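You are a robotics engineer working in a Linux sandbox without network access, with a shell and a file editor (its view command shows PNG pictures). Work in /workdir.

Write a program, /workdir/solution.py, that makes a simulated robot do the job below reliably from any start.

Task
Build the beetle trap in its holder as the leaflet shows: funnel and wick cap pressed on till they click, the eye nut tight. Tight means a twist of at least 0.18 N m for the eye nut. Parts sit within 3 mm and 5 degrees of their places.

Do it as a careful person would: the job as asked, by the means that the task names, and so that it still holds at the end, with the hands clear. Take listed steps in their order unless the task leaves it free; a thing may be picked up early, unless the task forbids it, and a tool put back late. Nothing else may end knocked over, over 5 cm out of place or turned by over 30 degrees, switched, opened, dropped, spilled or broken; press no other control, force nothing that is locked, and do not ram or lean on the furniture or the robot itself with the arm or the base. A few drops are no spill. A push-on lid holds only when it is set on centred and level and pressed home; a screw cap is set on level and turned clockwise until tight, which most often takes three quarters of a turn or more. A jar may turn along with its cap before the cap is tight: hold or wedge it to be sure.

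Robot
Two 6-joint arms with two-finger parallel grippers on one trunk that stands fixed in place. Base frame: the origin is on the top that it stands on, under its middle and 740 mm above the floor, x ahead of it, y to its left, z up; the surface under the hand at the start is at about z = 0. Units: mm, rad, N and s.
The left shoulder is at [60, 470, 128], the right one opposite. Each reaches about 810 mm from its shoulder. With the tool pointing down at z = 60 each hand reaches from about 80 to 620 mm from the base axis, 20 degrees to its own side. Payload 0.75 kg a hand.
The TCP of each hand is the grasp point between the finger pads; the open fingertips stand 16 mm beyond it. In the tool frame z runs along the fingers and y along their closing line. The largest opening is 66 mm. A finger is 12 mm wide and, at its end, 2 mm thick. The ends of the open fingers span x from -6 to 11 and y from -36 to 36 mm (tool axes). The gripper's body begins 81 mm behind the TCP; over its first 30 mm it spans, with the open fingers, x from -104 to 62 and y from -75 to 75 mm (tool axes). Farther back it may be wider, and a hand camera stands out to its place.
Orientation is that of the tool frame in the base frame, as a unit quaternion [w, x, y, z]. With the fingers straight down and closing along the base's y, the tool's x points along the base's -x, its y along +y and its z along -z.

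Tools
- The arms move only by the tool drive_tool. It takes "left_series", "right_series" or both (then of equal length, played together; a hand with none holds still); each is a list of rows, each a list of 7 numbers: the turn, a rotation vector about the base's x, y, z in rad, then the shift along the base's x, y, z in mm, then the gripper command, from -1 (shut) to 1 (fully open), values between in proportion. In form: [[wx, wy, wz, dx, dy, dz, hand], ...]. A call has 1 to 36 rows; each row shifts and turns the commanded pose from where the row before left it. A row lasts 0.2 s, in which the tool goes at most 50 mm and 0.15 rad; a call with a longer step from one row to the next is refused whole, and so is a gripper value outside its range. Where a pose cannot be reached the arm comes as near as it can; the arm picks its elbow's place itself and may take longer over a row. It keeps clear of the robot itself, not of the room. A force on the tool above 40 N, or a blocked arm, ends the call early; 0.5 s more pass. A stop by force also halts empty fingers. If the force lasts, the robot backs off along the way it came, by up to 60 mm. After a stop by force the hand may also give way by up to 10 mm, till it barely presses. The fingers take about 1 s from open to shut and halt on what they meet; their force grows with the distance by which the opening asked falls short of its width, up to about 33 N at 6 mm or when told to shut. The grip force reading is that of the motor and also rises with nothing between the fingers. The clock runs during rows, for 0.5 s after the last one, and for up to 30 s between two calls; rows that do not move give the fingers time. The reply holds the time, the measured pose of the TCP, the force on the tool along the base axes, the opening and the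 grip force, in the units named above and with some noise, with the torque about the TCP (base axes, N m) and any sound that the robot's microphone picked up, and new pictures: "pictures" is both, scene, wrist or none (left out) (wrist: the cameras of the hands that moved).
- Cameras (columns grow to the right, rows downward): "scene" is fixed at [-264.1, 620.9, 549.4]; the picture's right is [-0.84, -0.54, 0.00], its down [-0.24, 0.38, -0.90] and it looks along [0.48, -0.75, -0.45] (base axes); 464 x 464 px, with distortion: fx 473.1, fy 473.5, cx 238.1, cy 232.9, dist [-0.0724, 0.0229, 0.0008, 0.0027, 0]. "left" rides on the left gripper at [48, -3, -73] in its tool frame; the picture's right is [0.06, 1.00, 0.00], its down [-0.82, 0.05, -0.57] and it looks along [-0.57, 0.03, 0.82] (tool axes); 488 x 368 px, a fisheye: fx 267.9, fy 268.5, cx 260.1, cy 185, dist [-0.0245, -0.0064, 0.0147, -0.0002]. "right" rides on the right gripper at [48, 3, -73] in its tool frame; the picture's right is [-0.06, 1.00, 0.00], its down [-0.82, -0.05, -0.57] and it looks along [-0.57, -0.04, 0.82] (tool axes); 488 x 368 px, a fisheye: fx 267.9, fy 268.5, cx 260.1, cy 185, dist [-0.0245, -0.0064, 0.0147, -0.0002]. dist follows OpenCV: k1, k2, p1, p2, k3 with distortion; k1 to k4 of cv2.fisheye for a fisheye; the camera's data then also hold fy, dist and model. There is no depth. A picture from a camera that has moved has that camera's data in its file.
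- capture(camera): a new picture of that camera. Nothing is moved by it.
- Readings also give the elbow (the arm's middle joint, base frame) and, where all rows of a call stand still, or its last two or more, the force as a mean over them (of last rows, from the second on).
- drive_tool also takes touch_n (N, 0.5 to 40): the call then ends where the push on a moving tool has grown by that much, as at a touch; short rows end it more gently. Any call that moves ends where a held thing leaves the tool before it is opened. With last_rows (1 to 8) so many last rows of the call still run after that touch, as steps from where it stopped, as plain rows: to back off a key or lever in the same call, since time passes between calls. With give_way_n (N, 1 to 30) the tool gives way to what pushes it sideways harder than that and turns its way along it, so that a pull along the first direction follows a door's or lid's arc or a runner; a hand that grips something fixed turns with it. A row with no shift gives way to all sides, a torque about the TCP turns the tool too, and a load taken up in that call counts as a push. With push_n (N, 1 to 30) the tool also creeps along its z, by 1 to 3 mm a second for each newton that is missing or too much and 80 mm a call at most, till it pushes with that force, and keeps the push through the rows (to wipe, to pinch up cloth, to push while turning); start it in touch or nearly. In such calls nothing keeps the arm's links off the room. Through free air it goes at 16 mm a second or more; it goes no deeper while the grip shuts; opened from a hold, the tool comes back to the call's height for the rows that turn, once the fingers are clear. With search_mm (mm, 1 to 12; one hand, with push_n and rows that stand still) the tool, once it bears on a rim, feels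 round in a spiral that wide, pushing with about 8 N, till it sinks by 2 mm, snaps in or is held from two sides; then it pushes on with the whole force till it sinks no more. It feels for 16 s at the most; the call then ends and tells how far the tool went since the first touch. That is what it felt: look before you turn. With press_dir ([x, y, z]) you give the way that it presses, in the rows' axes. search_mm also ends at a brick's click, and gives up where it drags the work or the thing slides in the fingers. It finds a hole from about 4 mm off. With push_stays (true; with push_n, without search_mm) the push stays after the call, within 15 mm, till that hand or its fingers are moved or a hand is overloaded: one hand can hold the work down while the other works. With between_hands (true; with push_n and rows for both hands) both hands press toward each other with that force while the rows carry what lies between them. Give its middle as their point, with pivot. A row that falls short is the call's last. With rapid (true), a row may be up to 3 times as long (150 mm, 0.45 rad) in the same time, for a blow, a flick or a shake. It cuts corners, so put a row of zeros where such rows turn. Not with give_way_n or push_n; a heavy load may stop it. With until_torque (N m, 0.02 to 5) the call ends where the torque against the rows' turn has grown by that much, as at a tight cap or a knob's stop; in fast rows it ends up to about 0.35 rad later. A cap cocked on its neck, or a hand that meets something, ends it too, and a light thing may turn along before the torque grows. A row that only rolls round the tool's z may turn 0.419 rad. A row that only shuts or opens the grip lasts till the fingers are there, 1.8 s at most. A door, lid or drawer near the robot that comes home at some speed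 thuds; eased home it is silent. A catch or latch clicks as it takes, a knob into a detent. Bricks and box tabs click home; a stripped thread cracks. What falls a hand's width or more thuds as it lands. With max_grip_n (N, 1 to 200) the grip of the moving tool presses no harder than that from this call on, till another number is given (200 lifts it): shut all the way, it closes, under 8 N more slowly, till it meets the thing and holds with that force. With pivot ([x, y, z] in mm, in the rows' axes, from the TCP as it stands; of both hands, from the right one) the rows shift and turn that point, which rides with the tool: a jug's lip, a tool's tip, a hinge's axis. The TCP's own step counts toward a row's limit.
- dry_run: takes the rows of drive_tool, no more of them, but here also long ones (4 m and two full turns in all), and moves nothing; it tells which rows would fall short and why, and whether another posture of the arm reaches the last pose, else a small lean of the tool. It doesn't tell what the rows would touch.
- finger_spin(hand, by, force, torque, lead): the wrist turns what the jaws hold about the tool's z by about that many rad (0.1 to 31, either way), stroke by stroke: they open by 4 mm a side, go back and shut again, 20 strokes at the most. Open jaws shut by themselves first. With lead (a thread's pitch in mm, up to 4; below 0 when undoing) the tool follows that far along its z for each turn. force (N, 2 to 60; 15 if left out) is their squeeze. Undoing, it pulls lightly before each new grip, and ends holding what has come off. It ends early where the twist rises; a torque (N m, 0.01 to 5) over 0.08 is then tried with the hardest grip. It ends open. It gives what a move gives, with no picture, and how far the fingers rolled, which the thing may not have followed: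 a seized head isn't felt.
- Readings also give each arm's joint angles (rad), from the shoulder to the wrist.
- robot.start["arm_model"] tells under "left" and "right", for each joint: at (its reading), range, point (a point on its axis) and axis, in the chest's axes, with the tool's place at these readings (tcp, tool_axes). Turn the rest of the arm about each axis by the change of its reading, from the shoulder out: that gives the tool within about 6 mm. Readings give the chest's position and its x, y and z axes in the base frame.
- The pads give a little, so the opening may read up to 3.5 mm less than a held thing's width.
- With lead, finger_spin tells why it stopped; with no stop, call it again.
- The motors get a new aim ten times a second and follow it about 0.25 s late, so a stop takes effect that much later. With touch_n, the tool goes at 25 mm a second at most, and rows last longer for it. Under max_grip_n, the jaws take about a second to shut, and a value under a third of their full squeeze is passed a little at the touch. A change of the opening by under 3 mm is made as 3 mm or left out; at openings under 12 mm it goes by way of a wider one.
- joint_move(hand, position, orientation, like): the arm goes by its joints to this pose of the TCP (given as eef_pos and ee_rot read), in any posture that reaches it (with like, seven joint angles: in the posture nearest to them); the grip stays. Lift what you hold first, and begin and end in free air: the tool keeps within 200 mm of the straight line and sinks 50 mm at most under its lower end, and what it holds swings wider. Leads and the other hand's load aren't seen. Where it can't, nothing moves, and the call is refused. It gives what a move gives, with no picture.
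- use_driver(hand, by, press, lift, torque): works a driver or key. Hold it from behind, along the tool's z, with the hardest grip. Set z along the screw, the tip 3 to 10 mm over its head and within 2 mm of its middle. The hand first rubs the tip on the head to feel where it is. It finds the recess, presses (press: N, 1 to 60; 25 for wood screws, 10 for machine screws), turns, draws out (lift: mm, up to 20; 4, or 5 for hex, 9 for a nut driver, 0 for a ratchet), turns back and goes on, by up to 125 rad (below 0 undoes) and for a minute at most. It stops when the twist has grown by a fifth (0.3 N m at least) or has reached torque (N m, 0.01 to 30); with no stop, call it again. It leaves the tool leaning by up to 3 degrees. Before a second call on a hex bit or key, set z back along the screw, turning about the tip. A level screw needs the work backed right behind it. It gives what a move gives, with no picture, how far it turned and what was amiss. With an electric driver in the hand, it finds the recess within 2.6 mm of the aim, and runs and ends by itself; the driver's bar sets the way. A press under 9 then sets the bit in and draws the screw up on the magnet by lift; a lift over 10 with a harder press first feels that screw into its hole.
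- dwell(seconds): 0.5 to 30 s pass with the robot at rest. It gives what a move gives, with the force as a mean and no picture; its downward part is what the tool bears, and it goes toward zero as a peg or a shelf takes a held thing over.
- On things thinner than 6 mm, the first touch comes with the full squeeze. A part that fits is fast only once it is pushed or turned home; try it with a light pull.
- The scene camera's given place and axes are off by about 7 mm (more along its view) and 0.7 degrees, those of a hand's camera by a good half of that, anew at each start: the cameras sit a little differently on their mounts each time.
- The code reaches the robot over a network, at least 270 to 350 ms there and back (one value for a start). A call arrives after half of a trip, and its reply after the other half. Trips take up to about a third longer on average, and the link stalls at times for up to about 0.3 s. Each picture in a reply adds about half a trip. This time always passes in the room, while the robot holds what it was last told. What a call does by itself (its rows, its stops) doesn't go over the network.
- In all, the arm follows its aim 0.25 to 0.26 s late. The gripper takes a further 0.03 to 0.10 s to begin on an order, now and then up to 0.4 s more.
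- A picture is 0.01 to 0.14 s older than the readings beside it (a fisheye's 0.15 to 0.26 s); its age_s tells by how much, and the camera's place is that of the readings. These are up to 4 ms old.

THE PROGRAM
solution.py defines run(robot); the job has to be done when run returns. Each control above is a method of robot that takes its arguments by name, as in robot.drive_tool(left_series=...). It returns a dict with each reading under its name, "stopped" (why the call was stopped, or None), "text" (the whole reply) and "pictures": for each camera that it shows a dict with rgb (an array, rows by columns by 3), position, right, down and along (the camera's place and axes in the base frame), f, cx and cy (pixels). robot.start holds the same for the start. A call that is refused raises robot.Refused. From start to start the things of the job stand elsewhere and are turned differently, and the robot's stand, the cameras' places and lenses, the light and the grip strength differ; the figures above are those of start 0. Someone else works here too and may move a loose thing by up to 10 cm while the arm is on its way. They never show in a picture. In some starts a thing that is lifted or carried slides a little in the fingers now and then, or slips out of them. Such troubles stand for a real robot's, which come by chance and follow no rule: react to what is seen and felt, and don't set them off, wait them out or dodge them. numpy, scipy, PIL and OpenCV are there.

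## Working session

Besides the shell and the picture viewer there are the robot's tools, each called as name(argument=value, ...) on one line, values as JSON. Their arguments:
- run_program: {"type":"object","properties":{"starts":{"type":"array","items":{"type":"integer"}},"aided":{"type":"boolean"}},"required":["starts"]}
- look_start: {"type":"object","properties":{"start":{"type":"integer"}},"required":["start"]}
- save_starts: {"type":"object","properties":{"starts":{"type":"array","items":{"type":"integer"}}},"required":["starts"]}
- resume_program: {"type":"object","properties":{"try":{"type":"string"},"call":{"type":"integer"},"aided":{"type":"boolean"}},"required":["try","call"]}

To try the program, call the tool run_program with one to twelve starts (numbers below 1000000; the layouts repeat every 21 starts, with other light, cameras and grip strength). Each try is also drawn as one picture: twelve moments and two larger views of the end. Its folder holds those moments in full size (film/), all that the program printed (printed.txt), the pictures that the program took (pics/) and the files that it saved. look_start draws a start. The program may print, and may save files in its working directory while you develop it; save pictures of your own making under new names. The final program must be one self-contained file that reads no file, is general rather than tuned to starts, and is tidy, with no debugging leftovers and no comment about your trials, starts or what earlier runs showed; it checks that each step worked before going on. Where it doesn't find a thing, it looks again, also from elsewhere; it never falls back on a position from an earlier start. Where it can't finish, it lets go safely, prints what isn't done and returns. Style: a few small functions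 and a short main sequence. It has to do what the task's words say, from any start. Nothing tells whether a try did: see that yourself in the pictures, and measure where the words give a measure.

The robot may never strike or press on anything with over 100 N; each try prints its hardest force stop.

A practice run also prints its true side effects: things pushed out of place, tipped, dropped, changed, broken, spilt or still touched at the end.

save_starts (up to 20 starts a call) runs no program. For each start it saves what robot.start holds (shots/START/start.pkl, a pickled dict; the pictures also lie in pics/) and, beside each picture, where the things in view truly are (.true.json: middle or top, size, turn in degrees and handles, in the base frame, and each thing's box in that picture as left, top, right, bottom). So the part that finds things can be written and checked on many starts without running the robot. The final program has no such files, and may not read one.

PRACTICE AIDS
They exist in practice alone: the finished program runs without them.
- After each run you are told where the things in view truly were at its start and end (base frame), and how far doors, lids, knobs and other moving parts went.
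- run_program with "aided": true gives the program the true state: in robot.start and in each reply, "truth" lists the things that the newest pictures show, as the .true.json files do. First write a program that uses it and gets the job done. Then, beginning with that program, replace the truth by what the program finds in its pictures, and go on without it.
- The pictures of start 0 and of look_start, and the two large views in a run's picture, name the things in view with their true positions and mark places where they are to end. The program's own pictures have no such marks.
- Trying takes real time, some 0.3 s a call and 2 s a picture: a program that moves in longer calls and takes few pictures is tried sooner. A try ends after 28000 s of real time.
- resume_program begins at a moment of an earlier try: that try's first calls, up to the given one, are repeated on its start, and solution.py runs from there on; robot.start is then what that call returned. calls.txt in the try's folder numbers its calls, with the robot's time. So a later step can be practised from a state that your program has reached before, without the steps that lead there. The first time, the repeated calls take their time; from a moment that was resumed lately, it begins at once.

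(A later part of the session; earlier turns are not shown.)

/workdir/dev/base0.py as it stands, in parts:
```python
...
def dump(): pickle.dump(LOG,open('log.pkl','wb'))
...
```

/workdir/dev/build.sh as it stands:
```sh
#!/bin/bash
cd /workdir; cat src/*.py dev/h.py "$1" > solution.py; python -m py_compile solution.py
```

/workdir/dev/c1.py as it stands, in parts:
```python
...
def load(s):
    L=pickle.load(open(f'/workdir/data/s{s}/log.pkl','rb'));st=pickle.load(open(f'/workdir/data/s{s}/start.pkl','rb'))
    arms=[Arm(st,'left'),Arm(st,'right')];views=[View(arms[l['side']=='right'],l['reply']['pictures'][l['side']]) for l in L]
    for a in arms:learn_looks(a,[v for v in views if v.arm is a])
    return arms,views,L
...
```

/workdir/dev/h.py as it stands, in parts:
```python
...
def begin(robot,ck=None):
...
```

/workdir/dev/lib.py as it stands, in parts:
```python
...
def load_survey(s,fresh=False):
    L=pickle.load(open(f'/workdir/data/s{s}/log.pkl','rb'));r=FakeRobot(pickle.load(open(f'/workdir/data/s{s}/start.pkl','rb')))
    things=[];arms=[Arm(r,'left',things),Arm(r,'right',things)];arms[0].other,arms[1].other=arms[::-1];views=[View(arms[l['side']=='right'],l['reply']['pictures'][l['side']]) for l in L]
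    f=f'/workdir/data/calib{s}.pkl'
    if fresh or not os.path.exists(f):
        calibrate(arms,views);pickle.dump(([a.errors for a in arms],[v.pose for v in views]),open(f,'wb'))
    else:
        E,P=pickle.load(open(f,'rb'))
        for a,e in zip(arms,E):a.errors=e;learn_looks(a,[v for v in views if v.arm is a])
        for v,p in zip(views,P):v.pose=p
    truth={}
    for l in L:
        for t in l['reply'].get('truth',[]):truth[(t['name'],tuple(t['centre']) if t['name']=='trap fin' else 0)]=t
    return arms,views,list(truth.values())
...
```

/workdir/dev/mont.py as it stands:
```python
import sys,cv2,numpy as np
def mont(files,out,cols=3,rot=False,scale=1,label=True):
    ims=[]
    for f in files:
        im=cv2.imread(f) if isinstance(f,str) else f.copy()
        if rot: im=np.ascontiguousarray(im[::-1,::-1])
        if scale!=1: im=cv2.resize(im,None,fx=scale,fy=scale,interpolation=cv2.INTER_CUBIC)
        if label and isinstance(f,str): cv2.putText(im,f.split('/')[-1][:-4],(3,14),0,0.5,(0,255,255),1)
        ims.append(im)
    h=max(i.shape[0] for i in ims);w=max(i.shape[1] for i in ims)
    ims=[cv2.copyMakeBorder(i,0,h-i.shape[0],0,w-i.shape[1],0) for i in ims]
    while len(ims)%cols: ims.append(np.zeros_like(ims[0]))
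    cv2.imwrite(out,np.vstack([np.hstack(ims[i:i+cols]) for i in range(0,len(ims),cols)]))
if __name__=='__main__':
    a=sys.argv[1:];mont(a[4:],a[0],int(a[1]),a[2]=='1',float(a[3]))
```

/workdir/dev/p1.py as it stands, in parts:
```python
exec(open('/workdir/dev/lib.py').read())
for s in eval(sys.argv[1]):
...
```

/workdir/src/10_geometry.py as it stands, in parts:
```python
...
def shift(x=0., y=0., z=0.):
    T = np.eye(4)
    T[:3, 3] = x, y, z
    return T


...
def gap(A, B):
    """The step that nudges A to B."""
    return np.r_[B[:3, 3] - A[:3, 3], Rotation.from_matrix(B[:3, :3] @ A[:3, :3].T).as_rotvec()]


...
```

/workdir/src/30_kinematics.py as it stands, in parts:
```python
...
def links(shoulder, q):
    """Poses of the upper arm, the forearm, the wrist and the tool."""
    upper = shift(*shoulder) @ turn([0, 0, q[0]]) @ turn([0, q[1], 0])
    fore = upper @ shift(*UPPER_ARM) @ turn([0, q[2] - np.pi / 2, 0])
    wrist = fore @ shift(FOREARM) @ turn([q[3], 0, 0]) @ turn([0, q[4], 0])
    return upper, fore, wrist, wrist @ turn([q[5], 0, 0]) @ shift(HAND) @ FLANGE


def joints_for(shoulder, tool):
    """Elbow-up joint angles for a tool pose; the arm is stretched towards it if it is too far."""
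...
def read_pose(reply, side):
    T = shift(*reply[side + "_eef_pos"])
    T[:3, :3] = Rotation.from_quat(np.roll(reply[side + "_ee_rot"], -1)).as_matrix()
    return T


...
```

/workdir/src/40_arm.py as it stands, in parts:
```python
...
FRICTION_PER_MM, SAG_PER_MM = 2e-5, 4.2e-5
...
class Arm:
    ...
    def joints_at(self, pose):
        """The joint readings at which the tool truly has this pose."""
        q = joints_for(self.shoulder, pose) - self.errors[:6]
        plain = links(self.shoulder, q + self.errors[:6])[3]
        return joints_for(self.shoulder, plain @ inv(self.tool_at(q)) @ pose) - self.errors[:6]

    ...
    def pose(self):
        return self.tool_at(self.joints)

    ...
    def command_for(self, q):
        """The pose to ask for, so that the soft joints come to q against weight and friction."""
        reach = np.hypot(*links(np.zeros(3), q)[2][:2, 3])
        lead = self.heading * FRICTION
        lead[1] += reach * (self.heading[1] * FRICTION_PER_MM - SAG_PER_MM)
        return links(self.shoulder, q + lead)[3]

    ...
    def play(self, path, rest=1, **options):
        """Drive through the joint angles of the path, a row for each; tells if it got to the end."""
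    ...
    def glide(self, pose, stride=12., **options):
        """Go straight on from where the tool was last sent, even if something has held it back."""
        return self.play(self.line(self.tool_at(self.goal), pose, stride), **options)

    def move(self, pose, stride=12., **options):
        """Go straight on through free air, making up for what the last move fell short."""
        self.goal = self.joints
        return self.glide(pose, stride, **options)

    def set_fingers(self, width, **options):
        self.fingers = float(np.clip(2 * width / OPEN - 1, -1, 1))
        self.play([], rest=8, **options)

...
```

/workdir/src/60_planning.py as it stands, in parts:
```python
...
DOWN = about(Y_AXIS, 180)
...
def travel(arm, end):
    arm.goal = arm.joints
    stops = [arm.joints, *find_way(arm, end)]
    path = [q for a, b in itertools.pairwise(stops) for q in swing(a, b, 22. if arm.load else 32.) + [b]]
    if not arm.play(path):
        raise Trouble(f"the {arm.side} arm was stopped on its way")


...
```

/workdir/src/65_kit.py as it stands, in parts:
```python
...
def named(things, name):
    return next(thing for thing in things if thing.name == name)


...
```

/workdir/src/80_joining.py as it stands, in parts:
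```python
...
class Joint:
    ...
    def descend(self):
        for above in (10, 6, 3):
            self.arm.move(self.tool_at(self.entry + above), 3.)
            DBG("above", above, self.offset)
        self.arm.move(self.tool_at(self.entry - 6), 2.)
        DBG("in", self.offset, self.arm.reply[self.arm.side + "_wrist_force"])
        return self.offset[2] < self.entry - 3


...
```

View /workdir/m.png

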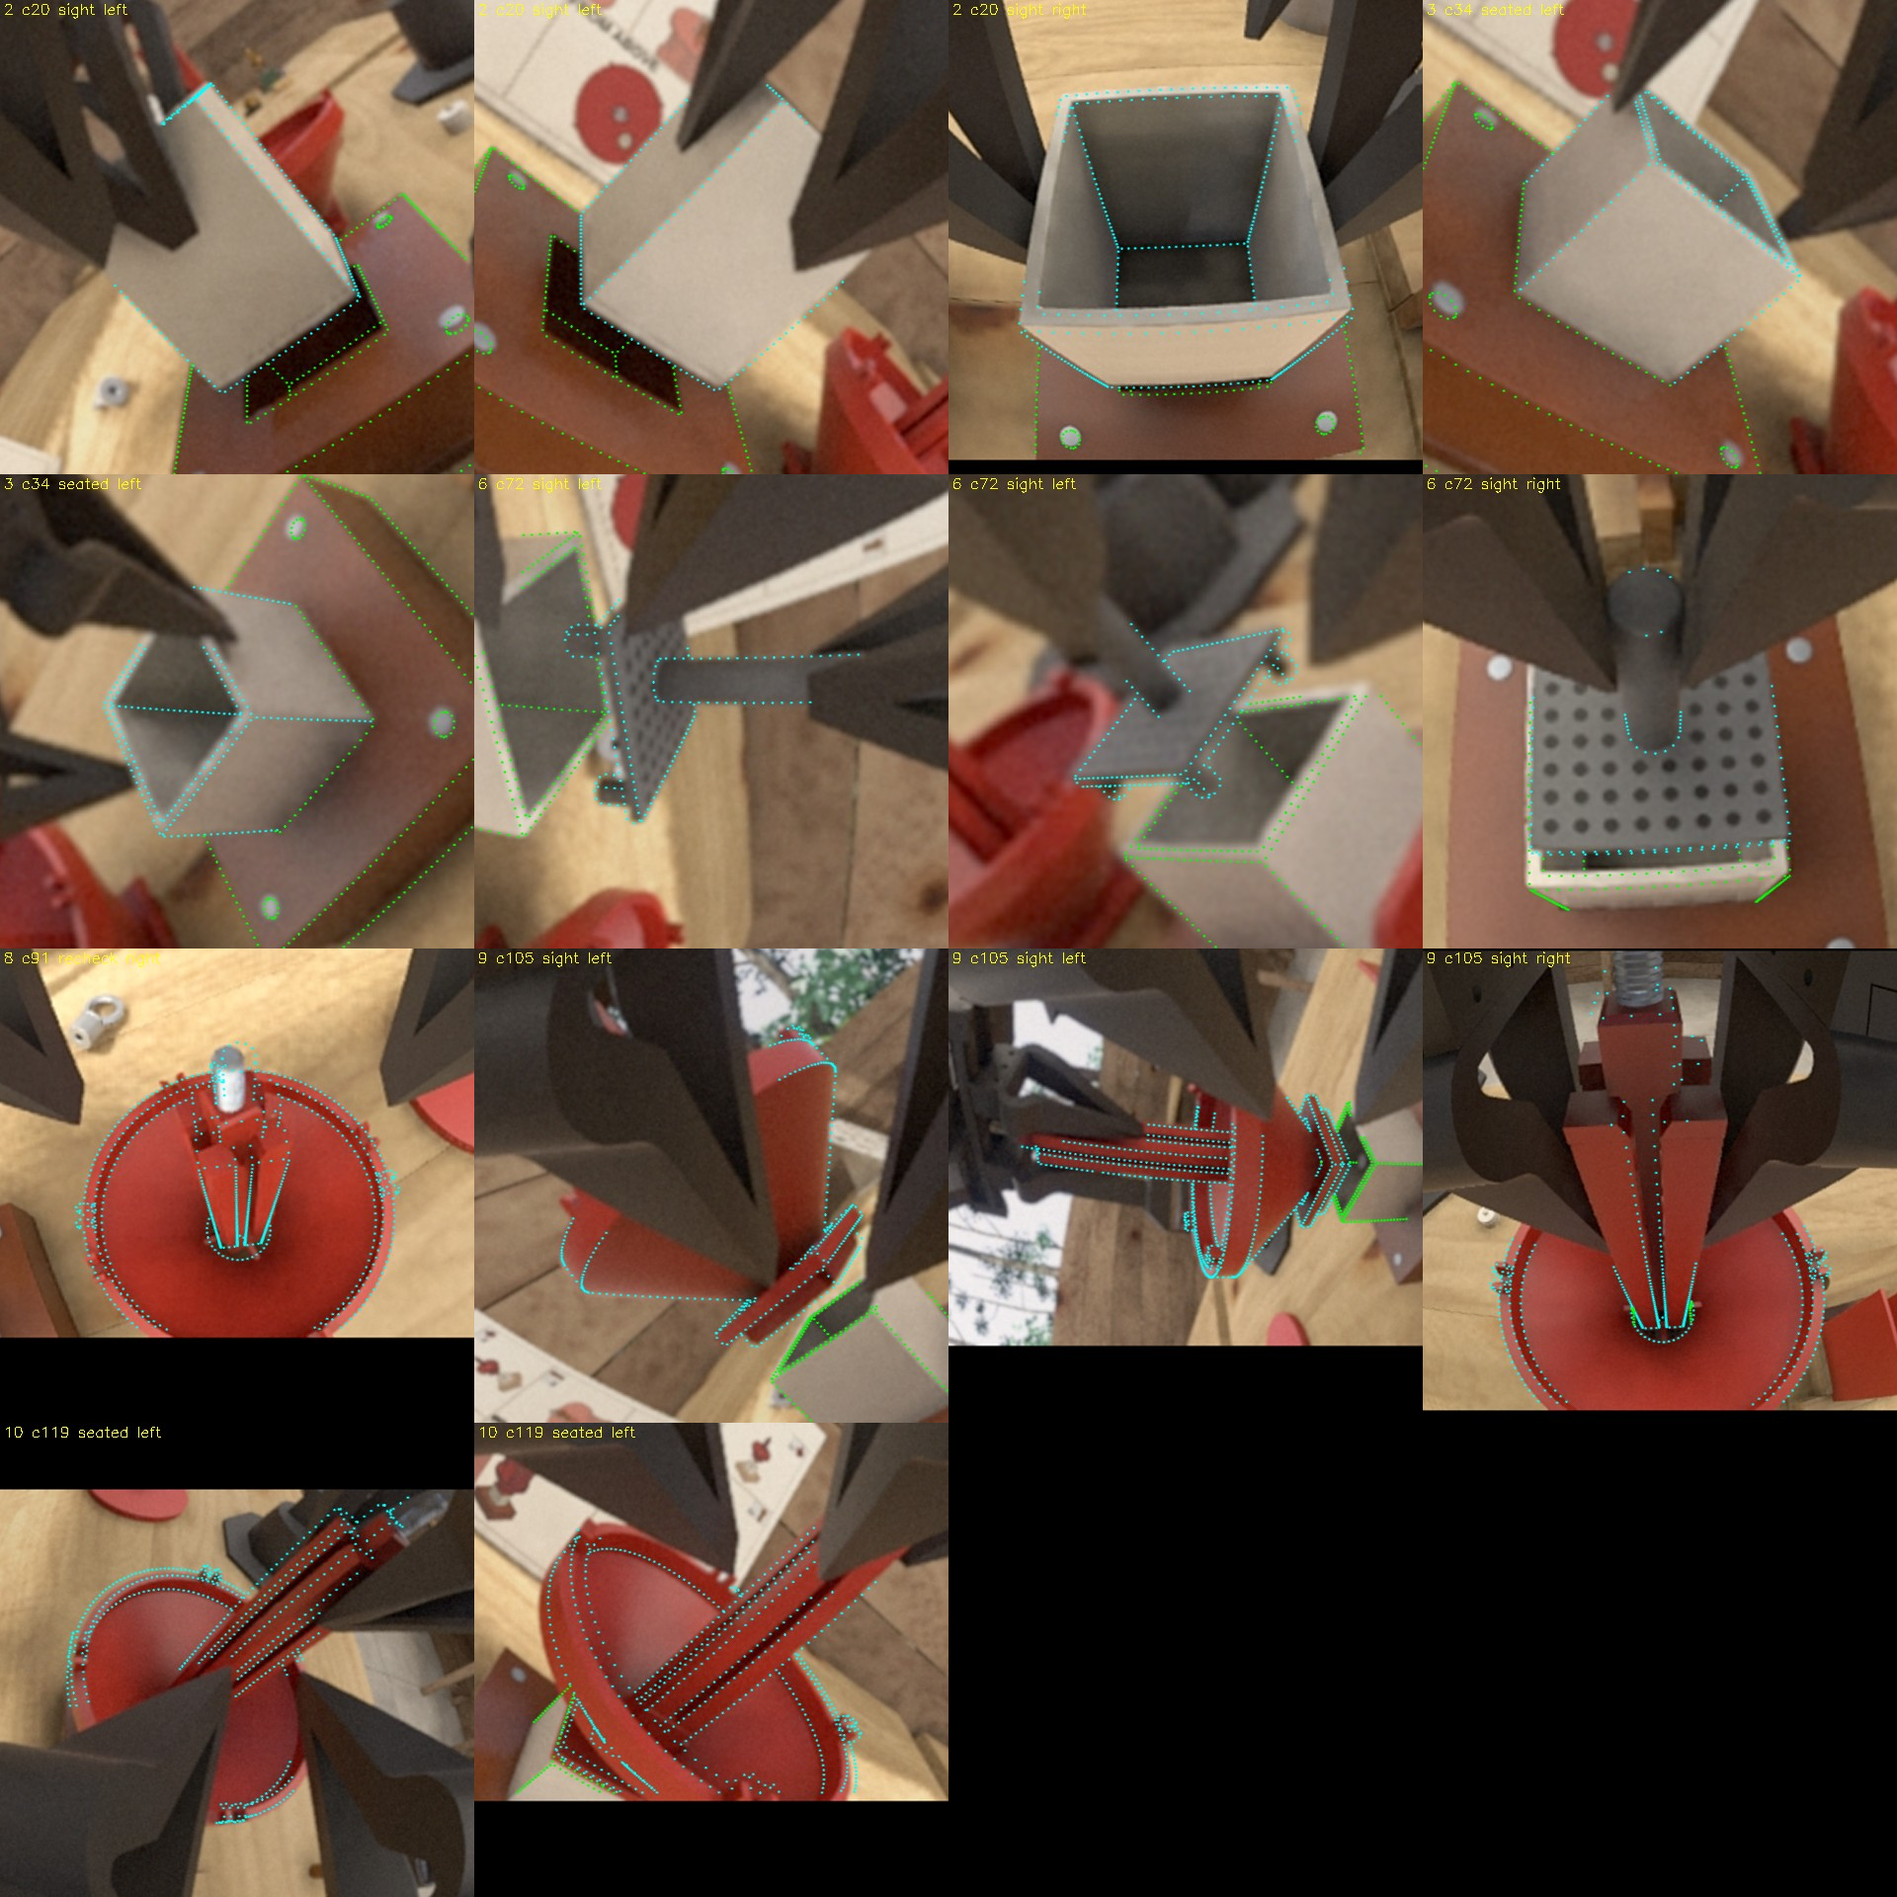

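```bash
cd /workdir; cat > dev/k1.py <<'E'
exec(open('/workdir/dev/lib.py').read())
def jac(sh,q):
    T=links(sh,q)[3];return np.array([gap(T,links(sh,q+d)[3]) for d in np.eye(6)*1e-5]).T*1e5
ALL=[]
for s in range(0,21):
    L=pickle.load(open(f'/workdir/data/s{s}/log.pkl','rb'));R=[]
    for l in L:
        side=l['side'];sh=np.array([60,470 if side=='left' else -470,128.]);q=joints_for(sh,read_pose(l['last'],side));qc=joints_for(sh,l['aim'])
        W=np.r_[l['last'][side+'_wrist_force'],np.array(l['last'][side+'_torque'])*1000]
        tau=jac(sh,q).T@W/1000;reach=np.hypot(*links(np.zeros(3),q)[2][:2,3])
        R.append(np.r_[qc-q,tau,reach,np.sign(qc-l['q0']),side=='left',s])
    ALL+=R
A=np.array(ALL);np.set_printoptions(precision=4,suppress=True)
for j in range(6):
    X=np.c_[A[:,j],A[:,12]/1000,np.ones(len(A))];c=np.linalg.lstsq(X,A[:,6+j],rcond=None)[0]
    print(j,'tau~',c,'res',(X@c-A[:,6+j]).std(),'sd dq',A[:,j].std(),'sd tau',A[:,6+j].std())
import matplotlib;matplotlib.use('Agg');import matplotlib.pyplot as plt
f,ax=plt.subplots(2,6,figsize=(20,7))
for j in range(6):
    ax[0,j].scatter(A[:,j],A[:,6+j],s=5,c=A[:,12]);ax[1,j].scatter(A[:,-1]+.4*A[:,-2],A[:,6+j],s=5,c=A[:,13+j])
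plt.tight_layout();plt.savefig('m.png',dpi=80)
E
python dev/k1.py
```

```text
0 tau~ [-23.5258  -0.3748  -0.0465] res 0.9608348336319782 sd dq 0.008933704341162228 sd tau 0.9865444557607839
1 tau~ [ 5.0568  3.0619 -0.3253] res 0.5035222419559392 sd dq 0.015783621483675524 sd tau 0.622381819926985
2 tau~ [-28.0525  15.6753  -3.5086] res 2.185276337393033 sd dq 0.02191269471785224 sd tau 2.864146465547442
3 tau~ [-10.9499  -0.257    0.1729] res 0.39908506502418756 sd dq 0.016651958233985697 sd tau 0.4386061803850303
4 tau~ [-1.9151  9.3066 -2.3874] res 1.6144154849806764 sd dq 0.01852013697114258 sd tau 1.9649777886021909
5 tau~ [-0.3242  0.0068 -0.0003] res 0.040961998918881776 sd dq 0.01925080391341046 sd tau 0.04143463278732202Traceback (most recent call last):
  File "/workdir/dev/k1.py", line 17, in <module>
    import matplotlib;matplotlib.use('Agg');import matplotlib.pyplot as plt
    ^^^^^^^^^^^^^^^^^
ModuleNotFoundError: No module named 'matplotlib'
```

```bash
cd /workdir; cat > dev/r2.py <<'E'
def run(robot):
    arms,things=begin(robot);N=lambda n:named(things,n);L,R=arms;log=[]
    R.set_fingers(0)
    T=N('holder').pose@shift(0,0,0);p=T[:3,3]+[44,0,36]
    tool=shift(*p)@DOWN@shift(-3,0,-15.5)
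    travel(R,R.joints_at(shift(z=60)@tool));R.move(shift(z=10)@tool);R.move(shift(z=4)@tool,3)
    def rec(tag):
        r=R.reply;log.append((tag,R.goal,R.joints,np.r_[r['right_wrist_force'],np.array(r['right_torque'])*1000],R.command_for(R.goal)))
    rec('free')
    global FRICTION,FRICTION_PER_MM
    FRICTION=FRICTION*0;FRICTION_PER_MM=0
    for d in (4,8,12,16):R.glide(shift(z=-d)@tool,3,rest=3);rec('down')
    q0=R.goal
    for j,a in enumerate((.015,.01,.012,.04,.03,.05)):
        for sg in (1,-1,0):
            R.play([q0+np.eye(6)[j]*a*sg*f for f in(1,)],rest=4);rec('j%d'%j)
    R.glide(shift(z=30)@tool,5)
    pickle.dump((R.shoulder,log),open('k.pkl','wb'))
E
dev/build.sh dev/r2.py
```

```text
(no output)
```

run_program(starts=[2])

```text
start 2: the program ran to its end; ended at 62 s after 29 calls; force stops 1, the hardest at 46 N; side effects: none; picture: runs/017_start2/film.png
truly, at the start (base frame, mm): catch jar middle [174.0, -129.0, 38.0], turned 69.0 degrees; drain strainer middle [359.0, 244.0, 29.0], turned -9.0 degrees; trap fin middle [331.0, 122.0, 70.0], turned 2.0 degrees; trap fin middle [332.0, 77.0, 70.0], turned 2.0 degrees; trap fin middle [334.0, 32.0, 70.0], turned 2.0 degrees; trap fin middle [335.0, -13.0, 70.0], turned 2.0 degrees; trap roof middle [304.0, -524.0, 12.0], turned -41.0 degrees; lure vial middle [105.0, -19.0, 30.0], turned -98.0 degrees; trap funnel middle [290.0, -310.0, 99.0], turned -90.0 degrees; eye nut middle [467.0, -287.0, 8.0], turned 43.0 degrees; wick cap middle [163.0, -321.0, 10.0], turned 110.0 degrees
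truly, at the end (base frame, mm): catch jar middle [174.0, -129.0, 38.0], turned 69.0 degrees; drain strainer middle [359.0, 244.0, 29.0], turned -9.0 degrees; trap fin middle [331.0, 122.0, 70.0], turned 2.0 degrees; trap fin middle [332.0, 77.0, 70.0], turned 2.0 degrees; trap fin middle [334.0, 32.0, 70.0], turned 2.0 degrees; trap fin middle [335.0, -13.0, 70.0], turned 2.0 degrees; trap roof middle [304.0, -524.0, 12.0], turned -41.0 degrees; lure vial middle [105.0, -19.0, 30.0], turned -98.0 degrees; trap funnel middle [290.0, -310.0, 99.0], turned -90.0 degrees; wick cap middle [163.0, -321.0, 10.0], turned 110.0 degrees; fin rack middle [309.0, 54.0, 22.0], turned -88.0 degrees; trap leaflet middle [563.0, -16.0, 133.0], turned -80.0 degrees
```

```bash
cd /workdir; cat > dev/k2.py <<'E'
exec(open('/workdir/dev/lib.py').read())
def jac(sh,q):
    T=links(sh,q)[3];return np.array([gap(T,links(sh,q+d)[3]) for d in np.eye(6)*1e-5]).T*1e5
sh,log=pickle.load(open(sorted(glob.glob('/workdir/runs/*/k.pkl'))[-1],'rb'));D=[];TAU=[]
np.set_printoptions(precision=2,suppress=True)
for tag,g,q,W,cmd in log:
    tau=jac(sh,q).T@W/1000;d=joints_for(sh,cmd)-q;D.append(d);TAU.append(tau);print(tag,(d*1000).round(1),tau,W[:3])
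D=np.array(D)[1:];TAU=np.array(TAU)[1:]
for j in range(6):
    X=np.c_[D[:,j],np.ones(len(D))];c=np.linalg.lstsq(X,TAU[:,j],rcond=None)[0];print(j,c,(X@c-TAU[:,j]).std())
E
python dev/k2.py
```

```text
free [-1.3  1.1  2.6 -5.3 -0.9  1.8] [ 0.15 -1.45 -1.27 -0.03 -0.02 -0.02] [0.9 1.5 3.8]
down [  0.4  -8.7   4.9  -5.2 -13.2   3.5] [ 0.26 -6.68 -2.32  0.07  1.36  0.02] [-4.5 -4.2 16.7]
down [ -0.3  -1.8   8.7  -3.7 -22.5   2.2] [ 0.08 -9.34 -4.12 -0.04  1.66  0.01] [-3.3 -3.5 23.9]
down [  0.8   9.9   4.9  -6.5 -21.9   4.5] [  0.18 -11.98  -5.17   0.18   2.23  -0.03] [-4.6 -4.8 30.9]
down [  0.8  18.1   6.7  -6.4 -29.    6.6] [  0.4  -13.44  -5.71   0.31   2.51  -0.03] [-5.8 -5.4 34.6]
j0 [ 14.7  18.3   6.4  -3.3 -29.    2.1] [ -1.96 -13.22  -3.85  -0.53   3.73   0.05] [ -5.7 -13.4  35.2]
j0 [-11.7  18.    6.9 -12.5 -28.9   9.7] [  2.03 -11.99  -4.08   0.84   2.99  -0.19] [-10.1  -5.1  31.6]
j0 [  3.4  18.2   6.5 -12.5 -28.8   9.9] [ -0.02 -12.06  -4.52   0.13   2.74   0.  ] [-5.9 -6.9 31.6]
j1 [  0.  -18.2   0.   -0.   -0.    0. ] [-0.22  0.63  1.43  0.    0.48  0.01] [-2.3 -3.4 -1.5]
j1 [ -1.8  11.2   1.6  -4.5 -17.1   1.2] [ 0.43 -8.28 -3.97  0.39  1.34 -0.  ] [-2.8 -1.7 21.4]
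j1 [ -3.1  21.1   1.7  -1.4 -17.3  -1.5] [ 0.19 -8.09 -1.    0.33  3.07  0.02] [-9.2 -9.9 22. ]
j2 [ -3.   21.4  13.4  -1.4 -17.1   0.6] [  0.39 -10.42  -4.58   0.23   1.39  -0.  ] [-4.9 -4.3 25.5]
j2 [ -4.2  19.5  -7.8   0.1 -19.7   0.7] [ 0.52 -5.74  2.83  0.43  4.62 -0.03] [-15.2 -15.9  17.7]
j2 [ -4.7  19.1   5.3   1.6 -21.8  -0.4] [-0.01 -7.44 -0.37 -0.09  3.17 -0.1 ] [ -9.2 -11.1  20.4]
j3 [  7.8  19.4   4.   13.5 -19.9   4.5] [-0.95 -6.66 -0.42 -0.64  2.97 -0.1 ] [ -6.1 -10.9  18.8]
j3 [-13.6  19.1   5.2 -18.  -21.   -2.2] [ 1.9  -8.76 -1.75  1.17  3.08  0.08] [-11.3  -6.   24. ]
j3 [ -5.4  19.5   4.7   3.3 -20.2   4.2] [ 0.47 -7.35 -2.03  0.1   2.23 -0.12] [-5.8 -5.5 19.9]
j4 [-4.6 18.5  6.2  3.2  6.5  5. ] [ 0.53 -6.5  -3.58  0.19  0.21 -0.05] [-2.  -0.6 15. ]
j4 [ -5.2  21.9   1.3   0.4 -43.4   3.6] [  0.87 -10.88  -1.52   0.31   4.34  -0.16] [-12.3 -11.8  30.4]
j4 [ -3.1  21.7   1.2  -1.2 -14.5   6.4] [ 0.26 -7.83 -1.05  0.15  2.69 -0.08] [-8.9 -9.7 20.6]
j5 [ -3.9  21.2   2.    2.9 -16.5   1.8] [ 0.65 -6.24  1.4   0.41  3.63 -0.09] [-13.  -13.1  17.6]
j5 [ -4.   20.2   3.5   0.6 -16.8 -11.3] [ 0.67 -6.02  0.77  0.34  3.31  0.04] [-11.3 -10.6  17.2]
j5 [ -3.7  20.    3.9   0.3 -17.   11.1] [ 0.44 -6.88 -0.83  0.09  2.45 -0.18] [-8.2 -8.6 18.2]
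0 [-129.72    0.06] 0.26029962221751535
1 [-133.45   -6.43] 2.777421127011362
2 [-437.28   -0.21] 1.5765766614095578
3 [-37.68   0.11] 0.28147940437766217
4 [-78.63   1.02] 0.7957226316465383
5 [-9.22 -0.02] 0.061133561294294016
```

```bash
cd /workdir && wc -l src/*.py dev/*.py && cat src/00_head.py src/10_geometry.py src/20_shapes.py src/25_parts.py
```

```text
    10 src/00_head.py
    94 src/10_geometry.py
   123 src/20_shapes.py
    45 src/25_parts.py
    39 src/30_kinematics.py
   184 src/40_arm.py
   107 src/45_calibration.py
    96 src/50_fitting.py
    91 src/55_search.py
   151 src/60_planning.py
    65 src/65_kit.py
    63 src/70_finding.py
   141 src/75_handling.py
    56 src/80_joining.py
    10 src/90_main.py
    64 dev/ba.py
   112 dev/base0.py
    78 dev/c1.py
    11 dev/crop.py
    59 dev/fitk.py
    58 dev/h.py
    21 dev/k1.py
    10 dev/k2.py
    44 dev/lib.py
    10 dev/logm.py
    20 dev/m1.py
    21 dev/m2.py
    79 dev/meas.py
    20 dev/mkcal.py
     6 dev/mkworld.py
    15 dev/mont.py
    25 dev/p1.py
    37 dev/pick_survey.py
     7 dev/r1.py
    18 dev/r2.py
    15 dev/rect.py
    35 dev/s1.py
    41 dev/sfm.py
     9 dev/sh.py
     3 dev/t1.py
    32 dev/t2.py
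    27 dev/t3.py
    14 dev/t4.py
     9 dev/t5.py
    14 dev/t6.py
     5 dev/t7.py
     6 dev/t8.py
     9 dev/vm.py
    30 dev/x1.py
    27 dev/x2.py
    21 dev/x3.py
    26 dev/x4.py
    18 dev/x5.py
    21 dev/xbase.py
  2352 total
import collections
import functools
import itertools

import cv2
import numpy as np
from scipy.spatial import cKDTree
from scipy.spatial.transform import Rotation


# ---------------------------------------------------------------- geometry
# Poses are 4 x 4 matrices, lengths mm, angles rad unless a name says degrees.

X_AXIS, Y_AXIS, Z_AXIS = np.eye(3)
DEG = np.pi / 180


def unit(v):
    v = np.asarray(v, float)
    return v / (np.linalg.norm(v, axis=-1, keepdims=True) + 1e-12)


def ramp(value, none, full):
    return np.clip((value - none) / (full - none), 0, 1)


def shift(x=0., y=0., z=0.):
    T = np.eye(4)
    T[:3, 3] = x, y, z
    return T


def turn(rotvec):
    T = np.eye(4)
    T[:3, :3] = cv2.Rodrigues(np.array(rotvec, float))[0]
    return T


def about(axis, degrees):
    return turn(axis * degrees * DEG)


def frame(x, z, origin):
    """The pose whose z axis is z and whose x axis is as near to x as can be."""
    z = unit(z)
    y = unit(np.cross(z, x))
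    T = shift(*origin)
    T[:3, :3] = np.array([np.cross(y, z), y, z]).T
    return T


def inv(T):
    out = np.eye(4)
    out[:3, :3] = T[:3, :3].T
    out[:3, 3] = -T[:3, :3].T @ T[:3, 3]
    return out


def carry(T, points):
    return np.asarray(points, float) @ T[:3, :3].T + T[:3, 3]


def nudge(T, step):
    """T shifted by step[:3] and turned about its own origin by step[3:], both in base axes."""
    out = turn(step[3:]) @ T
    out[:3, 3] = T[:3, 3] + step[:3]
    return out


def gap(A, B):
    """The step that nudges A to B."""
    return np.r_[B[:3, 3] - A[:3, 3], Rotation.from_matrix(B[:3, :3] @ A[:3, :3].T).as_rotvec()]


def apart(A, B):
    """Distance (mm) and angle (degrees) between two poses."""
    step = gap(A, B)
    return np.linalg.norm(step[:3]), np.linalg.norm(step[3:]) / DEG


def tilt_of(T):
    return np.arccos(np.clip(T[2, 2], -1, 1)) / DEG


class Lens:
    """A hand camera's fisheye."""

    def __init__(self, picture):
        self.f = np.array([picture["f"], picture["fy"]])
        self.c = np.array([picture["cx"], picture["cy"]])
        self.poly = np.r_[np.array(picture["dist"])[::-1], 1.]

    def pixels(self, points):
        r = np.hypot(points[..., 0], points[..., 1]) + 1e-9
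        a = np.minimum(np.arctan2(r, points[..., 2]), 1.5)
        return points[..., :2] * (a * np.polyval(self.poly, a * a) / r)[..., None] * self.f + self.c

    def rays(self, pixels):
        m = (np.asarray(pixels, float) - self.c) / self.f
        a = d = np.linalg.norm(m, axis=-1) + 1e-9
        for _ in range(5):
            a = d / np.polyval(self.poly, a * a)
        return np.concatenate([m * (np.sin(a) / d)[..., None], np.cos(a)[..., None]], -1)



# ---------------------------------------------------------------- shapes

def lathe(profile, sides=32, at=np.eye(4)):
    """Rings of a solid of revolution about z; profile holds (radius, z), counterclockwise.

    With four sides it is square, and the radius is half its width.
    """
    a = (np.arange(sides) + .5) * 2 * np.pi / sides
    grow = 1 / np.cos(np.pi / sides) if sides == 4 else 1 + (np.pi / sides) ** 2 / 3
    circle = np.c_[np.cos(a), np.sin(a)] * grow
    return carry(at, [np.c_[circle * r, np.full(sides, z)] for r, z in profile])


def rod(radius, z0, z1, sides=24, at=np.eye(4)):
    return lathe([(0, z0), (radius, z0), (radius, z1), (0, z1)], sides, at)


def loft(rings, at=np.eye(4)):
    """Closes a stack of counterclockwise, star-shaped rings at both ends."""
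    rings = np.array(rings, float)
    return carry(at, [0 * rings[0] + rings[0].mean(0), *rings, 0 * rings[0] + rings[-1].mean(0)])


def slab(outline, z0, z1, at=np.eye(4)):
    return loft([[(x, y, z) for x, y in outline] for z in (z0, z1)], at)


def taper(*levels, at=np.eye(4)):
    """A solid through rectangles (x0, x1, y0, y1, z), from the lowest z up."""
    return loft([[(x0, y0, z), (x1, y0, z), (x1, y1, z), (x0, y1, z)] for x0, x1, y0, y1, z in levels], at)


def box(x0, x1, y0, y1, z0, z1, at=np.eye(4)):
    return taper((x0, x1, y0, y1, z0), (x0, x1, y0, y1, z1), at=at)


QUARTERS = [about(Z_AXIS, 90 * k) for k in range(4)]


def spread(points, count):
    """So many of the points, as far from each other as may be."""
    chosen, distance = [], np.full(len(points), np.inf)
    for _ in range(count):
        chosen.append(points[distance.argmax()])
        distance = np.minimum(distance, ((points - chosen[-1]) ** 2).sum(1))
    return np.array(chosen)


class Shape:
    """Triangles, edge samples and surface samples of a union of solids."""

    def __init__(self, solids, step=3., holes=()):
        triangles, edges = [], []
        for a in solids:
            b = np.roll(a, -1, 1)
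            quads = np.stack([a[:-1], b[:-1], b[1:], a[1:]], 2)
            triangles += [quads[:, :, k].reshape(-1, 3, 3) for k in ([0, 1, 2], [0, 2, 3])]
            n = unit(np.cross(b[1:] - a[:-1], a[1:] - b[:-1]))
            edges += [np.stack([a[1:-1], b[1:-1], n[:-1], n[1:]], 2).reshape(-1, 4, 3),
                      np.stack([b[:-1], b[1:], n, np.roll(n, -1, 1)], 2).reshape(-1, 4, 3)]
        t = np.concatenate(triangles)
        normal = np.cross(t[:, 1] - t[:, 0], t[:, 2] - t[:, 0])
        area = np.linalg.norm(normal, axis=1) / 2
        self.triangles, self.facing = t[area > 1e-6], unit(normal[area > 1e-6])
        self.middle = (t.min((0, 1)) + t.max((0, 1))) / 2
        self.radius = np.linalg.norm(t - self.middle, axis=2).max()
        self._sample_edges(np.concatenate(edges), step)
        self._sample_surface(area[area > 1e-6], 1.7 * step)
        self._sample_halo(holes)

    def _sample_edges(self, e, step):
        length = np.linalg.norm(e[:, 1] - e[:, 0], axis=1)
        bend = (e[:, 2] * e[:, 3]).sum(1)
        keep = (length > 1e-3) & (bend < .9999)
        e, length, bend = e[keep], length[keep], bend[keep]
        count = np.maximum(1, np.round(length / step)).astype(int)
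        k = np.repeat(np.arange(len(e)), count)
        along = np.concatenate([(np.arange(c) + .5) / c for c in count])[:, None]
        self.points = e[k, 0] + (e[k, 1] - e[k, 0]) * along
        self.tangents = unit(e[k, 1] - e[k, 0])
        self.sides = e[k, 2:]
        self.crease = bend[k] < .8
        self.share = np.minimum(1, (length / count)[k] / step)

    def _sample_surface(self, area, cell):
        rng = np.random.default_rng(0)
        k = rng.choice(len(area), int(3 * area.sum() / cell ** 2) + 100, p=area / area.sum())
        self.skin = np.einsum("nk,nkd->nd", rng.dirichlet([1, 1, 1], len(k)), self.triangles[k])
        self.skin_facing = self.facing[k]
        cloud = np.r_[self.points[self.crease], self.skin]
        self.cloud = cloud[np.unique(np.round(cloud / cell), axis=0, return_index=True)[1]]

    def _sample_halo(self, holes):
        """Evenly spread points just within the shape, and some way outside it."""
        margin = np.clip(.15 * self.radius, 4.5, 16)
        self.core = spread(self.skin - self.skin_facing, 50)
        around = self.skin + margin * self.skin_facing
        around = around[cKDTree(self.skin).query(around)[0] > .9 * margin]
        self.halo = np.array([*spread(around, 70 - len(holes)), *holes])

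    def hides(self, eye, points):
        """Which of the points this shape hides from the eye (all in the shape's axes)."""
        hidden = np.zeros(len(points), bool)
        rays, middle = points - eye, self.middle - eye
        near = np.nonzero(np.linalg.norm(np.cross(unit(rays), middle), axis=1) < self.radius)[0]
        t = self.triangles - eye
        depth = (t[:, 0] * self.facing).sum(1)
        t, facing, depth = t[depth < 0], self.facing[depth < 0], depth[depth < 0]
        rays = rays[near].astype(np.float32)
        inside = np.ones((len(rays), len(t)), bool)
        for k in range(3):
            inside &= rays @ np.cross(t[:, k], t[:, k - 1]).astype(np.float32).T > 0
        i, j = np.nonzero(inside)
        hidden[near[i[(rays[i] * facing[j]).sum(1) - depth[j] < -.1]]] = True
        return hidden

    def outline(self, eye):
        """Indices of the edge samples that show from the eye."""
        front = np.einsum("nkd,nd->nk", self.sides, eye - self.points) > 0
        k = np.nonzero((front[:, 0] != front[:, 1]) | (self.crease & front[:, 0]))[0]
        return k[~self.hides(eye, self.points[k] + .1 * self.sides[k].sum(1))]


# ---------------------------------------------------------------- the parts, and the hand

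HOLDER = Shape([lathe([(0, 0), (60, 0), (60, 36), (27.7, 36), (27.7, 8), (0, 8)], 4)]
               + [rod(3.5, 36, 36.3, 12, Q @ shift(46, 46)) for Q in QUARTERS])
JAR = Shape([lathe([(0, 0), (27, 0), (27, 75), (24, 75), (24, 3), (0, 3)], 4)], 2.5)
STRAINER = Shape([rod(22.5, 7.5, 10.3, 4), rod(4.7, 10.3, 58, 16)]
                 + [rod(2.3, 0, 7.5, 4, Q @ shift(17.7, 17.7)) for Q in QUARTERS], 2.)
FUNNEL = Shape([lathe([(19, 0), (23, 0), (23, 8.5), (28.6, 8.5), (28.6, 14.5), (19, 14.5), (19, 0)], 4),
                lathe([(20, 14.5), (67.8, 60), (67.8, 72), (62.6, 72), (62.6, 60), (17, 15.5), (20, 14.5)], 40),
                rod(4.8, 24, 180, 4), rod(3, 180, 198, 12)]
               + [box(1.9, 10.3, 1.9, 10.3, 24, 168, Q) for Q in QUARTERS]
               + [box(62, 69, y, y + 3, 72, 78, Q) for Q in QUARTERS for y in (-5, 2)])
FIN = Shape([slab([(-33, 0), (-7, 0), (23.5, 23), (23.5, 29.5), (33, 29.5), (33, 121.5), (30.5, 124), (-33, 124)],
                  -1.5, 1.5, about(X_AXIS, 90))], 2.5)
SLOTS = (-67.5, -22.5, 22.5, 67.5)
FIN_TOPS = Shape([box(-33, 33, y - 1.5, y + 1.5, 44, 132) for y in SLOTS], 4.)
ROOF = Shape([lathe([(0, 0), (78.7, 0), (78.7, 12), (16, 12), (16, 24), (0, 24)], 48),
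              rod(5.2, 24, 24.05, 4), rod(9.5, 12, 12.05, 24, shift(30, -30))], 2.5,
             holes=rod(4, 11, 12, 16, shift(30, -30))[2])
NUT = Shape([lathe([(0, 8), (2.8, 8), (2.8, 0), (10, 0), (10, 18.5), (0, 18.5)], 24),
             lathe([(14.3 + 3 * np.cos(a), 3 * np.sin(a)) for a in np.arange(13) * np.pi / 6], 24,
                   shift(z=33.5) @ about(X_AXIS, 90))], 1.5)
VIAL = Shape([lathe([(0, 0), (8, 0), (8, 41), (13, 41), (13, 49.5), (5.2, 49.5), (5.2, 60), (0, 60)], 24)], 1.5)
CAP = Shape([lathe([(0, 0), (11, 0), (11, 14.6), (2.7, 14.6), (2.7, 19), (0, 19)], 24)], 1.5)
RACK = Shape([box(-94, -46, -95, 95, 0, 30), box(-46, -35, -95, 95, 0, 44), box(-35, 27, -95, 95, 0, 8),
              box(27, 46, -95, 95, 0, 37), rod(9, 30, 30.05, 16, shift(-72, -51))]
             + [box(-35, 35, y + side - 2, y + side + 2, 8, 44) for y in SLOTS for side in (-4, 4)], 4.)
LEAFLET = Shape([taper((-96, -92, -210, 210, 0), (92, 96, -210, 210, 265))], 8.)
LEAFLET.core = np.array([(-96 + .72 * z, y, z) for y in range(-200, 201, 25) for z in (8, 20, 60)])
LEAFLET.halo = np.array([(x, y, 1) for x in (-105, -125) for y in range(-200, 201, 40)]
                        + [(-96 + .72 * z, y, z) for y in (-220, -240, 220, 240) for z in (1, 10, 20, 30)])
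MAST_FOOT = Shape([rod(48, 0, 50), rod(34, 50, 120)], 6.)
MAST = Shape([rod(24, 0, 600, 12, shift(z=100) @ about(Y_AXIS, -13))], 8.)
ARM_FOOT = Shape([rod(110, 0, 20, 16), rod(68, 20, 170, 16)], 8.)

FINGER_LEVELS = [(-21, 25, 6, 23, -85), (-27, 32, 5.5, 23, -66), (-24, 30, 4.5, 22.5, -48),
                 (-19, 22, 3, 20, -35), (-1.5, 9, 0, 1.5, 15.5)]
FINGERS = [Shape([taper(*FINGER_LEVELS)]),
           Shape([taper(*[(x0, x1, -y1, -y0, z) for x0, x1, y0, y1, z in FINGER_LEVELS])])]
PALM = Shape([box(-25, 28, -75, 75, -101, -81), box(20, 66, -12, 12, -94, -74), box(-120, -20, -23, 23, -140, -96),
              box(-40, 20, -23, 23, -140, -88), box(-42, 42, -42, 42, -240, -140)], 7.)
FORE_LINK = Shape([box(-30, 270, -35, 35, -30, 30)], 12.)
UPPER_LINK = Shape([box(-25, 25, -35, 35, 120, 330), box(25, 90, -35, 35, 270, 330)], 12.)
```

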